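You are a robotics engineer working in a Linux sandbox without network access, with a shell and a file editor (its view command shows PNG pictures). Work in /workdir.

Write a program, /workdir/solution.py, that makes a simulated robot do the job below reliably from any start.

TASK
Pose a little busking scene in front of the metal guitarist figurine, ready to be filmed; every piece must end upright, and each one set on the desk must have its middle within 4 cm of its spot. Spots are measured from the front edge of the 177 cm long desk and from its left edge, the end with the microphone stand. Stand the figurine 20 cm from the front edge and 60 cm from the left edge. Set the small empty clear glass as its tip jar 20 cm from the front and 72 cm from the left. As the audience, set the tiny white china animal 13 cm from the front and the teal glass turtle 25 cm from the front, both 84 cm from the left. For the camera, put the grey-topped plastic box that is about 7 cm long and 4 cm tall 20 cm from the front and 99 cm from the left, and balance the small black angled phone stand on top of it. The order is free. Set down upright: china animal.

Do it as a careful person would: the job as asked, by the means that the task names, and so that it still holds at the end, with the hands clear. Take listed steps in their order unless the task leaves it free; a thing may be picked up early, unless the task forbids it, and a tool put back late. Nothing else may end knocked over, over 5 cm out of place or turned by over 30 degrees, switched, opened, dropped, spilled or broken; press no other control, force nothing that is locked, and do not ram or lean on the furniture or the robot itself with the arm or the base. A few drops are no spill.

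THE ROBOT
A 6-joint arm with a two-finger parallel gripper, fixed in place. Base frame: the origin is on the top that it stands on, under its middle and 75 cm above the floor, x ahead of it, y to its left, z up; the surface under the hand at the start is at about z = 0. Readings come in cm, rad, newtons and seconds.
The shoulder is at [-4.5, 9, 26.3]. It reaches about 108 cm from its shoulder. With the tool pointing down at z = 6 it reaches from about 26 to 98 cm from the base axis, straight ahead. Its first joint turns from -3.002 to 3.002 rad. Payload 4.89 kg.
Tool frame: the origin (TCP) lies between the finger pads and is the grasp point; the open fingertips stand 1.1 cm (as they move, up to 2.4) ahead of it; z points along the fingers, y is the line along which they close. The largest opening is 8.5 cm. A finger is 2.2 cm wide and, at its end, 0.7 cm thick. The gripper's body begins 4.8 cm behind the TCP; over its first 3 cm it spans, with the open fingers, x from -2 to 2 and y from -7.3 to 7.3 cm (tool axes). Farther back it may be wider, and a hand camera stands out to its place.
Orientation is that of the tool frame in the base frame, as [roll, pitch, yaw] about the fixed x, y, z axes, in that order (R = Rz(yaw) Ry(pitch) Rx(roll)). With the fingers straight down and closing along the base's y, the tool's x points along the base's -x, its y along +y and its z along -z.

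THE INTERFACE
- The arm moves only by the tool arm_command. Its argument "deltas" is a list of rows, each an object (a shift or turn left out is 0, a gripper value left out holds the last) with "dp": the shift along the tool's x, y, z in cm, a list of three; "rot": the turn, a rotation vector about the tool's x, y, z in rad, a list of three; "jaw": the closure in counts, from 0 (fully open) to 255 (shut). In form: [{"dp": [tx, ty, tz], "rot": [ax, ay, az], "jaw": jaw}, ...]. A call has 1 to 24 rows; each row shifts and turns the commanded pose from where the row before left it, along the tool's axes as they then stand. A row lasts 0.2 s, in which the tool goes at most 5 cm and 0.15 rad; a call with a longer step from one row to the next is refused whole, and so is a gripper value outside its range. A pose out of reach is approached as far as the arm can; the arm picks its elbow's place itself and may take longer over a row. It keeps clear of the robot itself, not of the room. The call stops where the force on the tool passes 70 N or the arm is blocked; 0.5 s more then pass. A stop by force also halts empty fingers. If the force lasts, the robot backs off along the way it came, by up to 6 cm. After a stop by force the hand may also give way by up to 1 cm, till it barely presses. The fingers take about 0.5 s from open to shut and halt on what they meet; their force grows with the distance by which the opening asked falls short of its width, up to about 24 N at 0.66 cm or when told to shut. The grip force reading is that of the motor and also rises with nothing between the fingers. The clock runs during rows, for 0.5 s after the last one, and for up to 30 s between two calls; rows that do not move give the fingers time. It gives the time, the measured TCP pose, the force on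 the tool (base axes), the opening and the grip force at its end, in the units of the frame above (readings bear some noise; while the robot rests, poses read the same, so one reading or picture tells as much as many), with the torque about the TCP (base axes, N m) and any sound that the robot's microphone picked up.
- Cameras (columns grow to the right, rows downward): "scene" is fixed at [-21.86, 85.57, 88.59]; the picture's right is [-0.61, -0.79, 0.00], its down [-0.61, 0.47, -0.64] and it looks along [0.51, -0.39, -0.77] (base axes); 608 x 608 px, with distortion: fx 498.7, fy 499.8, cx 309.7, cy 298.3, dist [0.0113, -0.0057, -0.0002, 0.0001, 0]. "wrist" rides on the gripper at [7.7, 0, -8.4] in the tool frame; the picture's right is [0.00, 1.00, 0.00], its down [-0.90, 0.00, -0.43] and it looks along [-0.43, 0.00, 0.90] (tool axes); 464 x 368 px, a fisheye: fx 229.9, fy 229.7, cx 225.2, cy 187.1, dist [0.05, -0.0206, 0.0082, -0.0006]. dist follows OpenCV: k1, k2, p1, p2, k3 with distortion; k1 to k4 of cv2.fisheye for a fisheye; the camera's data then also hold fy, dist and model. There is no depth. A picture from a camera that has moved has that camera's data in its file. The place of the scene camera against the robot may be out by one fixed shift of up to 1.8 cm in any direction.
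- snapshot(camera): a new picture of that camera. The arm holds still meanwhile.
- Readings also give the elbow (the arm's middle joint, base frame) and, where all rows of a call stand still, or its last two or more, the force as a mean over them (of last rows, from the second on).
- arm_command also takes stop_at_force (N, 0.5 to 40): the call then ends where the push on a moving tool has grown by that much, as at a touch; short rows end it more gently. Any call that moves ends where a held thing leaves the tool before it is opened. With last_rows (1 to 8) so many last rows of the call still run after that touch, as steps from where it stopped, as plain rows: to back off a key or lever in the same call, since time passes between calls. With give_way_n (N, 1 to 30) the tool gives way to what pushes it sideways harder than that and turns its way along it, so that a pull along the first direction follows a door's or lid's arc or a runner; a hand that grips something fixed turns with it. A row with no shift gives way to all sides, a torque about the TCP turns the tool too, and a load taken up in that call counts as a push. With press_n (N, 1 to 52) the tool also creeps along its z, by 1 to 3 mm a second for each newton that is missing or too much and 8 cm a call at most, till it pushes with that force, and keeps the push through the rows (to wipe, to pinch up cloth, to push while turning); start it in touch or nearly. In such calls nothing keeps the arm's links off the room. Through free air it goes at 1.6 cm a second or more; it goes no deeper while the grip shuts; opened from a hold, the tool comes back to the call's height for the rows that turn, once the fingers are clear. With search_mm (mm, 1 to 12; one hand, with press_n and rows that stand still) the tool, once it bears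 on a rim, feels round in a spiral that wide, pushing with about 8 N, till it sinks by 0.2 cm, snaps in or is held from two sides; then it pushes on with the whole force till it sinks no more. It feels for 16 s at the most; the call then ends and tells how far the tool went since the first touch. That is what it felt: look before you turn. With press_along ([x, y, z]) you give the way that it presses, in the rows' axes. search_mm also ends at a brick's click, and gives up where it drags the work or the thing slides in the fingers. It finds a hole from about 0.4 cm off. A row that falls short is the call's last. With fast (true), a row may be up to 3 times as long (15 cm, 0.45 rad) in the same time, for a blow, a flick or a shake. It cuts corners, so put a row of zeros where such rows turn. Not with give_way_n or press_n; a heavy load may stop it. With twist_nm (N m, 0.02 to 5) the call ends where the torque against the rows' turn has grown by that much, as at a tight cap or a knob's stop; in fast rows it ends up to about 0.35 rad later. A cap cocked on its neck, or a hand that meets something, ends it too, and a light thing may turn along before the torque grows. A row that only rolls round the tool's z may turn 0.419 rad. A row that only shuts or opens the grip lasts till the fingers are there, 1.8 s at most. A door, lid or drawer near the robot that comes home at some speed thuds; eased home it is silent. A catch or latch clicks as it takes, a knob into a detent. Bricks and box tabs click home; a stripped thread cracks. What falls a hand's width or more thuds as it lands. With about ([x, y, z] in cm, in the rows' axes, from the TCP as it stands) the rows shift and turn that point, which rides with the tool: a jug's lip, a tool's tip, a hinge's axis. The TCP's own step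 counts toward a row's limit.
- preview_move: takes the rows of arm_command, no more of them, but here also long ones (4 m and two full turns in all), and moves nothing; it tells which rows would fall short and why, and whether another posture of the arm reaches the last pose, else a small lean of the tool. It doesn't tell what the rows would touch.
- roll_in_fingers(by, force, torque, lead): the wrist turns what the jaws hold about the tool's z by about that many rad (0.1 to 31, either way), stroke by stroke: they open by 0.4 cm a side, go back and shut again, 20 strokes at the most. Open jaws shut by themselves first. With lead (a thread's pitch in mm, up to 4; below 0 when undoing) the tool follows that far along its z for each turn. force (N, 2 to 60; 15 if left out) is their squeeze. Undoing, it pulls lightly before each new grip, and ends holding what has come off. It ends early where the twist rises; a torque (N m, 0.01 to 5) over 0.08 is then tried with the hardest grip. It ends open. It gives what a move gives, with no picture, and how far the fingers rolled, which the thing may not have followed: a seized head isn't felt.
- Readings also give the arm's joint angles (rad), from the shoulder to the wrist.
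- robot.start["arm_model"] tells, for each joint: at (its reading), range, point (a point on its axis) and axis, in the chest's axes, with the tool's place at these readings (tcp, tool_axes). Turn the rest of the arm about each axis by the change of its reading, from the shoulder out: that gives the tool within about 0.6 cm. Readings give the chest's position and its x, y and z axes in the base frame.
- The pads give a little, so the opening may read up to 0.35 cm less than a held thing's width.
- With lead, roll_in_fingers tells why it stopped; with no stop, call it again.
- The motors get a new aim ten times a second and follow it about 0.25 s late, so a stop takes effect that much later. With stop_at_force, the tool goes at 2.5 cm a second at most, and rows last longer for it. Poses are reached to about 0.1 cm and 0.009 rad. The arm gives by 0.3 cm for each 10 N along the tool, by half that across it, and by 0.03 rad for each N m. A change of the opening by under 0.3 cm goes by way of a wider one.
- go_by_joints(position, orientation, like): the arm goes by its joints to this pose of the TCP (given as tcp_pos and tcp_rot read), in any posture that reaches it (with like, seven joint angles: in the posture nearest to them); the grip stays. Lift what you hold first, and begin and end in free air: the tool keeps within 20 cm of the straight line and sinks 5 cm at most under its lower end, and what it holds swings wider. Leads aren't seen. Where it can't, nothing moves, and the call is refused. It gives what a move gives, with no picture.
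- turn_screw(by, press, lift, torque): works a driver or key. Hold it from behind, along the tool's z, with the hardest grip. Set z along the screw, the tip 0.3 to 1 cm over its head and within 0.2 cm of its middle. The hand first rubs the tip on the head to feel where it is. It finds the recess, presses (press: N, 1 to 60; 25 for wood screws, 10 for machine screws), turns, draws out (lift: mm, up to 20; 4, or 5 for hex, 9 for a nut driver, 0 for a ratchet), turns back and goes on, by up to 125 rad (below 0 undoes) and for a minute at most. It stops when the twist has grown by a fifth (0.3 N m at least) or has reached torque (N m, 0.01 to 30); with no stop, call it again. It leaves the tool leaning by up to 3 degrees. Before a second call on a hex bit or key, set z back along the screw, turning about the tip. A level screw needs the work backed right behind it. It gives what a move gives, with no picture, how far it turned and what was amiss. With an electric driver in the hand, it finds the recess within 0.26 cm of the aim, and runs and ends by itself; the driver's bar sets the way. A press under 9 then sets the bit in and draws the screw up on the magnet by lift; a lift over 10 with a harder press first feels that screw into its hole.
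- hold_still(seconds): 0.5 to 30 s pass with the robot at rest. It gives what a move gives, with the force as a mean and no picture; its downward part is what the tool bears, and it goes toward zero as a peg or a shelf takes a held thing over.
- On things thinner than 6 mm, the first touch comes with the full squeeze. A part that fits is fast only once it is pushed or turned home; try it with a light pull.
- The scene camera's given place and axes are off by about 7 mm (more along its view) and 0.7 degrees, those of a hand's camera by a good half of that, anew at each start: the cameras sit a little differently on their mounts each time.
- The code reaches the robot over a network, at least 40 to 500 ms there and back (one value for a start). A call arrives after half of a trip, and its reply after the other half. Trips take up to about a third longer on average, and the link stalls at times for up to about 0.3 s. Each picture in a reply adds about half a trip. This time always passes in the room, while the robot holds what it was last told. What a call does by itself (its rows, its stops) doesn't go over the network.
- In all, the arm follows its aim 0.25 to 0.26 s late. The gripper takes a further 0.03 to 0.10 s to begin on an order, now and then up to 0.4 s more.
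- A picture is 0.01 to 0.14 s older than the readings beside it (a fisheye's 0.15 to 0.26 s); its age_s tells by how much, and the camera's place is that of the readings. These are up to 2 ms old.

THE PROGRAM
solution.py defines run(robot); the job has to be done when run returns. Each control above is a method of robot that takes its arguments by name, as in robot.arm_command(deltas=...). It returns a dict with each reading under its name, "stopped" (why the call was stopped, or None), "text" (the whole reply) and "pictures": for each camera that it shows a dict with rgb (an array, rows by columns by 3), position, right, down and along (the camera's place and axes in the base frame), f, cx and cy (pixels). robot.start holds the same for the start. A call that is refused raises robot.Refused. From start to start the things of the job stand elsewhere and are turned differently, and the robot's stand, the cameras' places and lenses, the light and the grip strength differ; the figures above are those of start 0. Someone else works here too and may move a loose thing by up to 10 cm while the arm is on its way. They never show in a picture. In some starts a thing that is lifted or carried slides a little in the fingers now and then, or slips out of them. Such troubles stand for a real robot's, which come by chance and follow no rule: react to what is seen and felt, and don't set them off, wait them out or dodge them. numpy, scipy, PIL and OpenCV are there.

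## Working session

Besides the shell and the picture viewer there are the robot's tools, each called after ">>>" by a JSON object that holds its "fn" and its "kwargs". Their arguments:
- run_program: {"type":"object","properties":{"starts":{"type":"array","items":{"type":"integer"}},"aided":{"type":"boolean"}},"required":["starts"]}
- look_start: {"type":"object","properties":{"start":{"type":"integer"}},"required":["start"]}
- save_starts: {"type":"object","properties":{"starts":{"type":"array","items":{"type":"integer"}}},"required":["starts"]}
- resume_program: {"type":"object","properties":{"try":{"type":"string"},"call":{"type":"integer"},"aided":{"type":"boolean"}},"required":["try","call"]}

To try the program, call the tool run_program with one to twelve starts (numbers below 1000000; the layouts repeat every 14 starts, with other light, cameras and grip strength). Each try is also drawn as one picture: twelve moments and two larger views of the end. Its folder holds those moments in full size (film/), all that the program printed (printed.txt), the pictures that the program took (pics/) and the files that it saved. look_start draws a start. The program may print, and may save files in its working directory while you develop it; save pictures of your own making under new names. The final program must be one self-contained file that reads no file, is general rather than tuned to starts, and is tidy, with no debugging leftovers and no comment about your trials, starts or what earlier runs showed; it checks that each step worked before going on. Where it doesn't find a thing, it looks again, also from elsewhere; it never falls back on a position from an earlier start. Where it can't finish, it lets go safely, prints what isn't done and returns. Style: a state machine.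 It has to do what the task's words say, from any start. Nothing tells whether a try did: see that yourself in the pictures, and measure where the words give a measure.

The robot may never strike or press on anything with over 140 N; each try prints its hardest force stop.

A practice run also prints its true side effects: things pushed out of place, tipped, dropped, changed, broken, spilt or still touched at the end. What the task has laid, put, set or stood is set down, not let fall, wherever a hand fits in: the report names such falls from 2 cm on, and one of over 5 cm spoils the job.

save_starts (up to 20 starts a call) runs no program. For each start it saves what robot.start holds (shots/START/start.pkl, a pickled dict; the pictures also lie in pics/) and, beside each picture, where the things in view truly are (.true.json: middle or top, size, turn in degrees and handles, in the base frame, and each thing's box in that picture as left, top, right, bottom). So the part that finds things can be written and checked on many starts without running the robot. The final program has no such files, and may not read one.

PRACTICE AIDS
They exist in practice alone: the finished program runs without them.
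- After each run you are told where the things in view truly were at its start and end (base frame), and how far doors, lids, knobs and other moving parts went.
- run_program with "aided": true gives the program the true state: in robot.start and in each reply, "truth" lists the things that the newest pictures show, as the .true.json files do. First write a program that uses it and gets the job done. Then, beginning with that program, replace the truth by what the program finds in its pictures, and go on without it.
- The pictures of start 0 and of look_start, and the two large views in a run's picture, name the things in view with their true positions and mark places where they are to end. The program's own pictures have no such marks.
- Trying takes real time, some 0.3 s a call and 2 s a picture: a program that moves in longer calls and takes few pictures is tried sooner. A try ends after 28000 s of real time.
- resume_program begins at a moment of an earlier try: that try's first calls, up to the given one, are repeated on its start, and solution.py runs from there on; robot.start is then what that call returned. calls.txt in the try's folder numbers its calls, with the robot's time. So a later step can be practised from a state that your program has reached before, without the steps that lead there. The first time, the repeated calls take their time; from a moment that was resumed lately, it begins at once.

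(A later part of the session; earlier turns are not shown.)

View /workdir/pics/a.png

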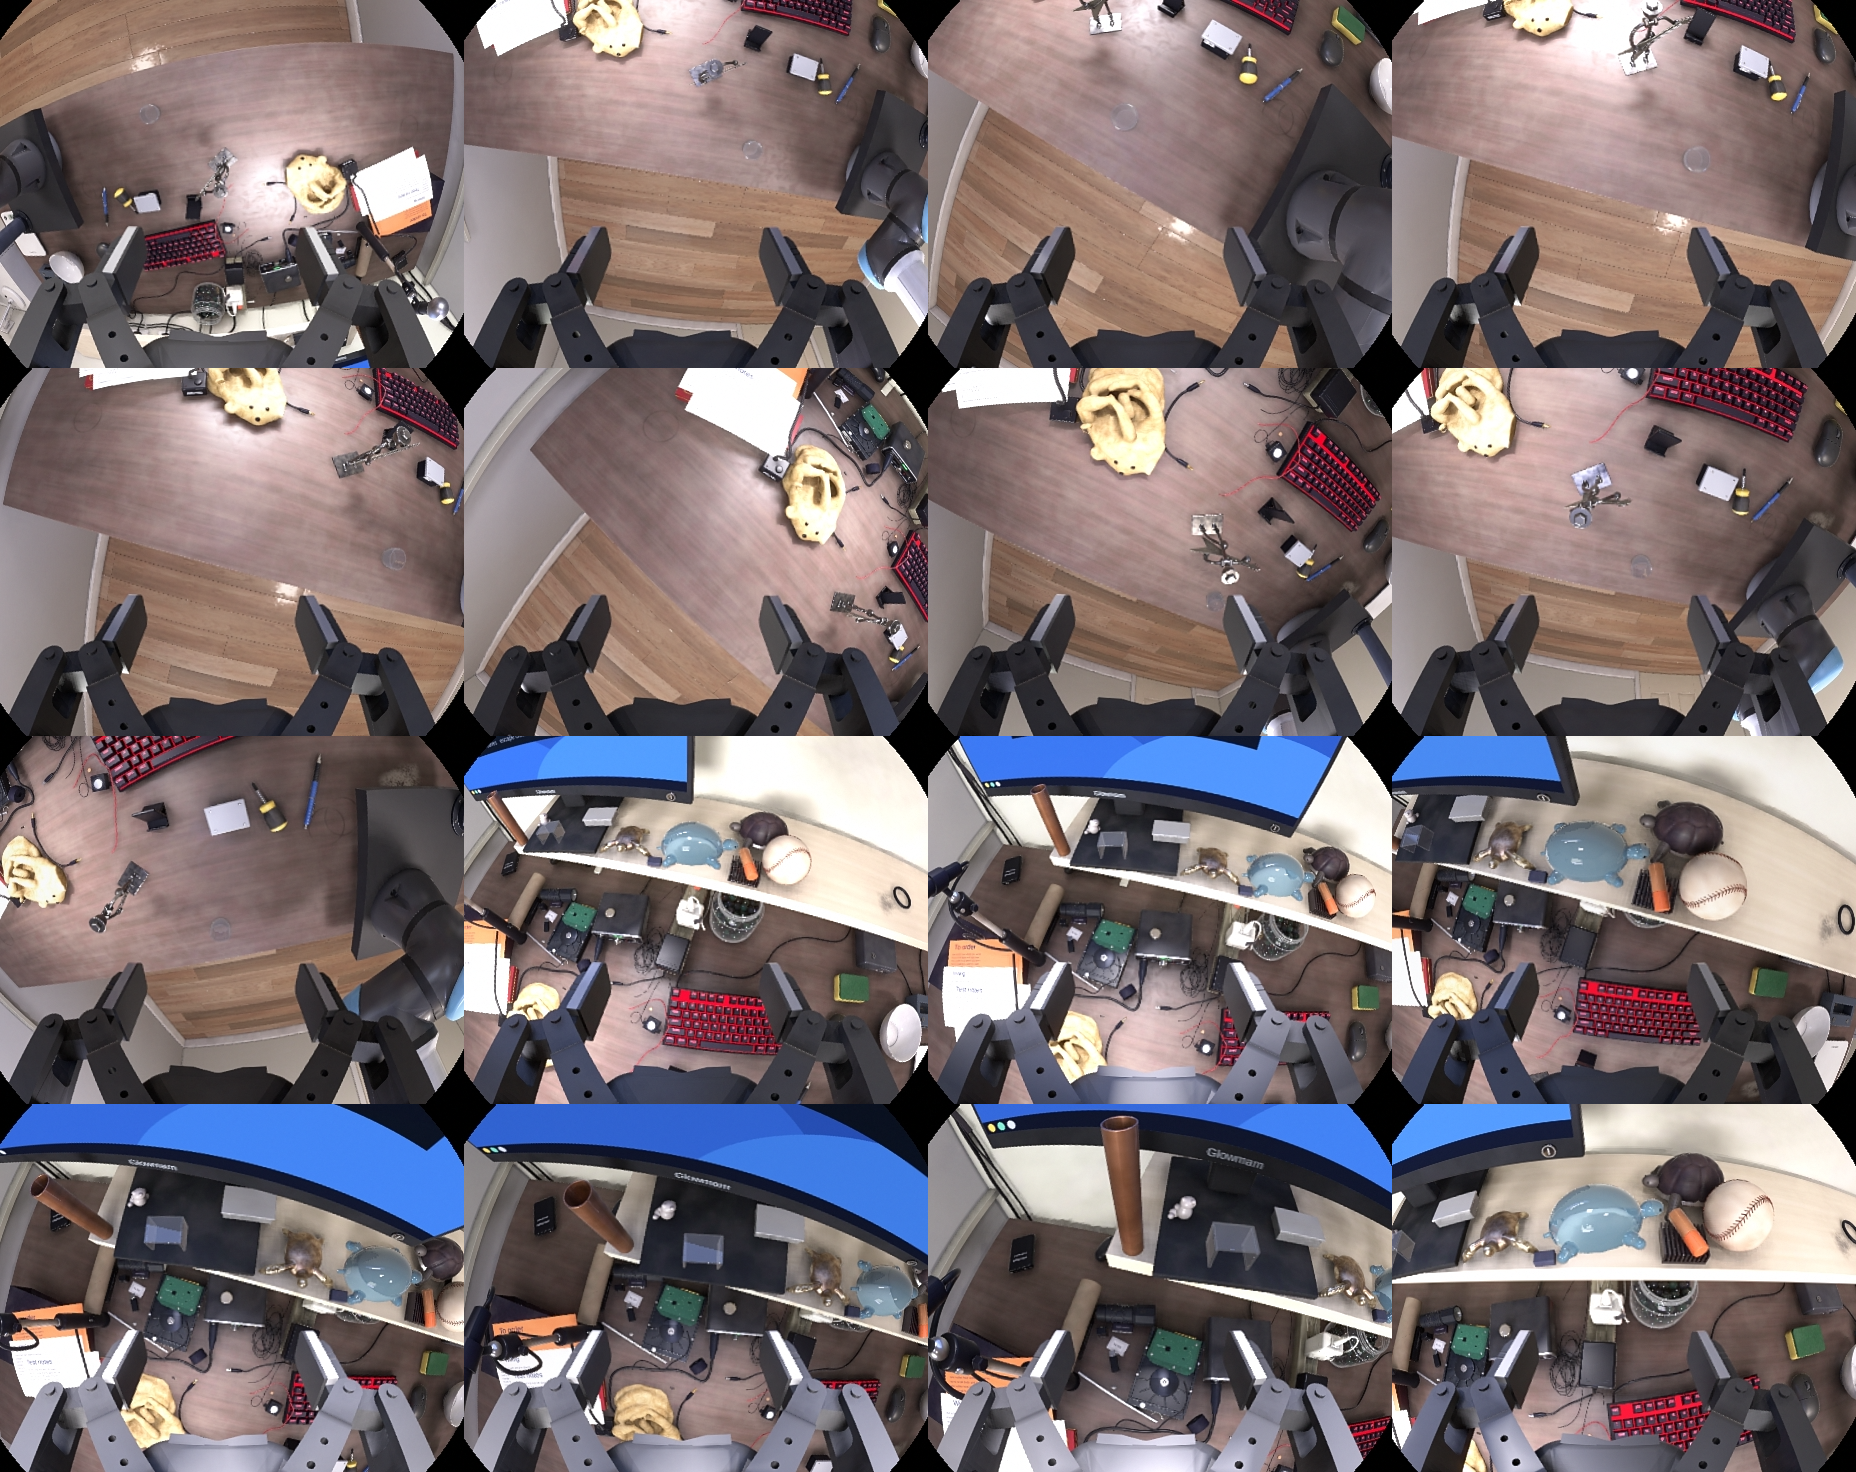

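```bash
cd /workdir && ls -la . src dev runs shots | head -120
```

```text
.:
total 68
drwxr-xr-x  9 agent agent  4096 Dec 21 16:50 .
drwxr-xr-x 22 root  root   4096 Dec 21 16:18 ..
drwxr-xr-x  2 agent agent  4096 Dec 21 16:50 __pycache__
drwxr-xr-x  2 agent agent  4096 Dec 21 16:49 dev
drwxr-xr-x  2 agent agent  4096 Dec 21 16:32 pics
drwxr-xr-x 11 agent agent  4096 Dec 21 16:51 runs
drwxr-xr-x 16 agent agent  4096 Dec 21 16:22 shots
-rw-r--r--  1 agent agent 21092 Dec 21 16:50 solution.py
drwxr-xr-x  2 agent agent  4096 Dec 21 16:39 src
drwxr-xr-x  3 agent agent  4096 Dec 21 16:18 start0
-rw-r--r--  1 agent agent  1182 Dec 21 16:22 tr.py

dev:
total 76
drwxr-xr-x 2 agent agent  4096 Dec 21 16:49 .
drwxr-xr-x 9 agent agent  4096 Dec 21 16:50 ..
-rw-r--r-- 1 agent agent  2526 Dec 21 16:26 base.py
-rw-r--r-- 1 agent agent  2531 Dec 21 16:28 cam.py
-rw-r--r-- 1 agent agent  1013 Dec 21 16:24 ex1.py
-rw-r--r-- 1 agent agent  1072 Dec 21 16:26 ex2.py
-rw-r--r-- 1 agent agent  1324 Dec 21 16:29 ex3.py
-rw-r--r-- 1 agent agent  1374 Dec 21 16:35 ex4.py
-rw-r--r-- 1 agent agent   641 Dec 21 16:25 mont.py
-rw-r--r-- 1 agent agent 10715 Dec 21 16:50 proto.py
-rw-r--r-- 1 agent agent   310 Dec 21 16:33 t1.py
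-rw-r--r-- 1 agent agent  1095 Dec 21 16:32 t2.py
-rw-r--r-- 1 agent agent   408 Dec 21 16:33 t3.py
-rw-r--r-- 1 agent agent  2019 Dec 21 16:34 t4.py
-rw-r--r-- 1 agent agent  1232 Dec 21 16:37 t5.py
-rw-r--r-- 1 agent agent   744 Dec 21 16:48 t6.py
-rw-r--r-- 1 agent agent  1402 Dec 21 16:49 t7.py

runs:
total 44
drwxr-xr-x 11 agent agent 4096 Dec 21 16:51 .
drwxr-xr-x  9 agent agent 4096 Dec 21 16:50 ..
drwxr-xr-x  3 agent agent 4096 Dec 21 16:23 002_start6
drwxr-xr-x  4 agent agent 4096 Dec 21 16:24 003_start0
drwxr-xr-x  4 agent agent 4096 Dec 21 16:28 004_start0
drwxr-xr-x  4 agent agent 4096 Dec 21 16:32 005_start0
drwxr-xr-x  4 agent agent 4096 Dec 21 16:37 006_start0
drwxr-xr-x  4 agent agent 4096 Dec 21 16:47 007_start0
drwxr-xr-x  4 agent agent 4096 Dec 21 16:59 008_start1
drwxr-xr-x  4 agent agent 4096 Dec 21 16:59 008_start2
drwxr-xr-x  4 agent agent 4096 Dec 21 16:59 008_start6

shots:
total 64
drwxr-xr-x 16 agent agent 4096 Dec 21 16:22 .
drwxr-xr-x  9 agent agent 4096 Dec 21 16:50 ..
drwxr-xr-x  3 agent agent 4096 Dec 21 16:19 0
drwxr-xr-x  3 agent agent 4096 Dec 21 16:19 1
drwxr-xr-x  3 agent agent 4096 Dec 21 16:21 10
drwxr-xr-x  3 agent agent 4096 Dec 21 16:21 11
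drwxr-xr-x  3 agent agent 4096 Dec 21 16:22 12
drwxr-xr-x  3 agent agent 4096 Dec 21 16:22 13
drwxr-xr-x  3 agent agent 4096 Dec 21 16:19 2
drwxr-xr-x  3 agent agent 4096 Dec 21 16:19 3
drwxr-xr-x  3 agent agent 4096 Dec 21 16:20 4
drwxr-xr-x  3 agent agent 4096 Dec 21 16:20 5
drwxr-xr-x  3 agent agent 4096 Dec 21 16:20 6
drwxr-xr-x  3 agent agent 4096 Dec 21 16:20 7
drwxr-xr-x  3 agent agent 4096 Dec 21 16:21 8
drwxr-xr-x  3 agent agent 4096 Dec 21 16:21 9

src:
total 24
drwxr-xr-x 2 agent agent 4096 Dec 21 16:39 .
drwxr-xr-x 9 agent agent 4096 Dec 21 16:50 ..
-rw-r--r-- 1 agent agent  150 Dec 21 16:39 00_head.py
-rw-r--r-- 1 agent agent 2040 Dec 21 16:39 10_geometry.py
-rw-r--r-- 1 agent agent 8187 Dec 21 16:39 20_arm.py
```

```bash
cd /workdir && cat src/00_head.py src/10_geometry.py src/20_arm.py
```

```text
from functools import lru_cache

import cv2
import numpy as np
from scipy.spatial import cKDTree
from scipy.spatial.transform import Rotation, Slerp

# ---------------------------------------------------------------- geometry

X, Y, Z = np.eye(3)


def unit(v):
    v = np.asarray(v, float)
    return v / np.linalg.norm(v, axis=-1, keepdims=True)


def dot(a, b):
    return np.sum(a * b, axis=-1)


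def shift(v):
    """Poses are 4x4 matrices; this one only shifts."""
    v = np.asarray(v, float)
    pose = np.tile(np.eye(4), v.shape[:-1] + (1, 1))
    pose[..., :3, 3] = v
    return pose


def turn(axis, degrees):
    vec = np.radians(np.asarray(degrees, float))[..., None] * np.asarray(axis, float)
    pose = np.tile(np.eye(4), vec.shape[:-1] + (1, 1))
    pose[..., :3, :3] = Rotation.from_rotvec(vec.reshape(-1, 3)).as_matrix().reshape(vec.shape[:-1] + (3, 3))
    return pose


def place(pose):
    return pose[..., :3, 3]


def apply(pose, points):
    """Points (n, 3) moved by one pose or by each of many."""
    return np.asarray(points, float) @ np.swapaxes(pose[..., :3, :3], -1, -2) + place(pose)[..., None, :]


def heading_of(v):
    return np.degrees(np.arctan2(v[..., 1], v[..., 0]))


def toward(heading):
    return turn(Z, heading)[..., :3, 0]


def tool_pose(position, heading, lean=0.0):
    """Fingers down, their tips leant toward the heading; the camera is on the side away from the heading."""
    return shift(position) @ turn(Z, heading) @ turn(Y, 180.0 - np.asarray(lean, float))


def spread(a, b, step):
    """Evenly spaced points from a to b, at most a step apart."""
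    a, b = np.asarray(a, float), np.asarray(b, float)
    return np.linspace(a, b, int(np.ceil(np.linalg.norm(b - a) / step)) + 1)


def lattice(*axes):
    return np.stack(np.meshgrid(*axes, indexing="ij"), -1).reshape(-1, len(axes)).astype(float)


def thinned(points, cell):
    """One mean point for each occupied cell."""
    if len(points) == 0:
        return points
    _, index, count = np.unique(np.floor(points / cell), axis=0, return_inverse=True, return_counts=True)
    return np.stack([np.bincount(index.ravel(), column) for column in points.T], 1) / count[:, None]


# ---------------------------------------------------------------- the arm

FULL_OPENING = 8.5


class Trouble(Exception):
    """A step did not work out; the state machine decides what follows."""


def tip_ahead(opening):
    """How far the fingertips stand ahead of the TCP: the fingers swing on 5.7 cm links."""
    return np.sqrt(5.7 ** 2 - (opening / 2 - 0.55) ** 2) - 3.24


@lru_cache(maxsize=None)
def hand_balls(opening):
    """The hand as balls (x, y, z, radius) in the tool frame."""
    half, tip, shut = opening / 2, tip_ahead(opening), 1 - opening / FULL_OPENING
    bend = (6.3 - shut, -8.6 + 2 * shut)
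    side = [(x, half + y, tip, 0.0) for x in (-1.1, 1.1) for y in (0.0, 0.7)]
    for start, end, across, radius in (
            ((half + 0.5, tip - 0.5), (half + 0.5, tip - 3.7), (-0.6, 0.0, 0.6), 0.5),
            ((half + 0.9, tip - 4.4), (half + 2.1, tip - 4.9), (-0.5, 0.5), 0.95),
            ((half + 2.1, tip - 4.9), bend, (-0.5, 0.5), 0.95),
            (bend, (3.2, -10.0), (0.0,), 1.2),
            ((half + 0.5, tip - 4.6), (1.3, -8.3), (-1.3, 1.3), 0.7)):
        side += [(x, y, z, radius) for y, z in spread(start, end, 1.6 * radius) for x in across]
    side += [(0, 1.2, -6.3, 1.5), (0, 2.2, -8.8, 1.9), (-4.3, 1.0, -9.7, 1.3), (-4.3, 1.0, -11.7, 1.3)]
    side += [(2.8 * np.cos(a), 2.8 * np.sin(a), -11.2, 1.0) for a in np.radians([18, 54, 90, 126, 162])]
    middle = [(0, 0, z, 3.95) for z in (-13, -15.5, -18, -20.5)] + [(8.0, 0, -10.2, 2.0), (5.2, 0, -11.7, 1.0)]
    return np.vstack([side, np.array(side) * [1, -1, 1, 1], middle])


class Arm:
    """Moves the tool. Poses are given in the work frame, which becomes the desk's once that is known."""

    def __init__(self, robot):
        self.robot = robot
        self.reading = robot.start
        self.frame = np.eye(4)
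        self.aim = self.pose
        self.asked_opening = FULL_OPENING
        model = robot.start["arm_model"]
        point, axis = np.array(model["point"]), np.array(model["axis"])
        self.pivot = np.array(robot.start["chest position"]) + point[0]
        self.upper = np.linalg.norm(np.cross(point[3] - point[1], axis[1]))
        self.fore = np.linalg.norm(np.cross(point[4] - point[3], axis[1]))
        self.side = (point[5] - point[0]) @ axis[1]
        self.wrist = (point[5] - point[6]) @ axis[5]
        self.hand = (np.array(model["tcp"]) - point[5]) @ axis[6]
        self.limits = np.delete(np.array(model["range"]), 2, axis=0)

    def adopt_frame(self, frame):
        """Work from now on in a frame that is given in the present one."""
        self.frame = self.frame @ frame
        self.aim = np.linalg.inv(frame) @ self.aim

    @property
    def pose(self):
        pose = shift(self.reading["tcp_pos"])
        pose[:3, :3] = Rotation.from_euler("xyz", self.reading["tcp_rot"]).as_matrix()
        return np.linalg.inv(self.frame) @ pose

    @property
    def base(self):
        return apply(np.linalg.inv(self.frame), [self.pivot * [1, 1, 0]])[0]

    @property
    def opening(self):
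        return self.reading["opening"]

    def posture(self, poses):
        """Joint angles, whether they are allowed, and the wrist and forearm as balls, for elbow-up postures."""
        poses = self.frame @ poses
        x, z = poses[..., :3, 0], poses[..., :3, 2]
        centre = place(poses) - self.hand * z - self.pivot
        radius = np.hypot(centre[..., 0], centre[..., 1])
        swing = np.arctan2(centre[..., 1], centre[..., 0]) - np.arcsin(np.minimum(self.side / radius, 1))
        out = toward(np.degrees(swing))
        left = np.cross(Z, out)
        link = unit(np.cross(z, left))
        knuckle = centre - self.wrist * link
        ahead, up = dot(knuckle, out), knuckle[..., 2]
        cosine = (ahead ** 2 + up ** 2 - self.upper ** 2 - self.fore ** 2) / (2 * self.upper * self.fore)
        bend = np.arccos(np.clip(cosine, -1, 1))
        lift = np.arctan2(ahead, up) - np.arctan2(self.fore * np.sin(bend), self.upper + self.fore * np.cos(bend))
        angles = np.stack([swing, lift, bend, lift + bend + np.arctan2(link[..., 2], dot(link, out)),
                           np.arccos(np.clip(dot(z, left), -1, 1)),
                           np.arctan2(dot(np.cross(x, link), z), -dot(link, x))], -1)
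        allowed = np.all((angles > self.limits[:, 0] + 0.08) & (angles < self.limits[:, 1] - 0.08), -1)
        allowed &= (bend > 0.3) & (bend < 2.65) & (np.sin(angles[..., 4]) > 0.3) & (radius > 24)
        elbow = self.upper * (np.sin(lift)[..., None] * out + np.cos(lift)[..., None] * Z)
        inner = knuckle - self.side * left
        joints = np.stack([centre, knuckle, (knuckle + inner) / 2, inner, 0.8 * inner + 0.2 * elbow,
                           0.6 * inner + 0.4 * elbow], -2) + self.pivot
        joints = apply(np.linalg.inv(self.frame), joints.reshape(-1, 3)).reshape(joints.shape)
        return angles, allowed, np.concatenate([joints, np.full(joints.shape[:-1] + (1,), 6.0)], -1)

    def can_follow(self, poses):
        angles, allowed, _ = self.posture(poses)
        return bool(np.all(allowed[1:]) and np.all(np.abs(np.diff(angles, axis=0)) < 1.0))

    def line(self, start, end, step=1.0):
        """Poses along a straight line. The tool turns about the vertical whichever way its last joint allows."""
        x, y, z, w = Rotation.from_matrix(end[:3, :3] @ start[:3, :3].T).as_quat(canonical=True)
        short = np.degrees(2 * np.arctan2(z, w))
        rest = Rotation.from_matrix((turn(Z, -short) @ end)[:3, :3] @ start[:3, :3].T).as_rotvec(degrees=True)
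        way = place(end) - place(start)
        for spin in (short, short - np.copysign(360, short)):
            length = max(np.linalg.norm(way), (abs(spin) + np.linalg.norm(rest)) / 2.0, 1e-6)
            part = np.linspace(0, 1, int(np.ceil(length / step)) + 1)
            poses = turn(Z, spin * part) @ turn(rest, part) @ start
            poses[:, :3, 3] = place(start) + part[:, None] * way
            if self.can_follow(poses):
                return poses
        return None

    def send(self, rows, **options):
        """Runs rows of steps and returns why they were stopped, if they were."""
        for first in range(0, len(rows), 24):
            try:
                self.reading = self.robot.arm_command(deltas=rows[first:first + 24], **options)
            except self.robot.Refused as refusal:
                self.aim = self.pose
                raise Trouble(f"a move was refused: {refusal}")
            if self.reading["stopped"]:
                self.aim = self.pose
                return self.reading["stopped"]
        return None

    def follow(self, poses, speed, **options):
        """Follows closely spaced poses at up to `speed` cm a row, starting and ending gently."""
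        steps = np.linalg.inv(poses[:-1]) @ poses[1:]
        turned = Rotation.from_matrix(steps[:, :3, :3]).magnitude()
        run = np.r_[0, np.cumsum(np.maximum(np.linalg.norm(place(steps), axis=1), turned * 32) + 1e-9)]
        ramp = np.minimum(speed, 0.5 * 1.7 ** np.arange(400.0).clip(0, 10))
        count = next(n for n in range(1, 400) if np.minimum(ramp[:n], ramp[:n][::-1]).sum() >= run[-1] or n == 399)
        marks = np.cumsum(np.minimum(ramp[:count], ramp[:count][::-1]))
        marks = np.minimum(marks * run[-1] / marks[-1], run[-1])
        stops = shift(np.stack([np.interp(marks, run, column) for column in place(poses).T], 1))
        stops[:, :3, :3] = Slerp(run, Rotation.from_matrix(poses[:, :3, :3]))(marks).as_matrix()
        steps = np.linalg.inv(np.concatenate([self.aim[None], stops[:-1]])) @ stops
        rows = [{"dp": place(step).tolist(), "rot": Rotation.from_matrix(step[:3, :3]).as_rotvec().tolist()}
                for step in steps]
        self.aim = poses[-1]
        return self.send(rows + [{}], **options)

    def slide(self, way, speed, **options):
        """Shifts the tool without turning it."""
        return self.follow(np.stack([self.aim, shift(way) @ self.aim]), speed, **options)

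    def set_opening(self, opening):
        self.asked_opening = opening
        self.send([{"jaw": float(np.interp(opening, [0, 2.53, 5.2, FULL_OPENING], [255, 180, 100, 0]))}])
```

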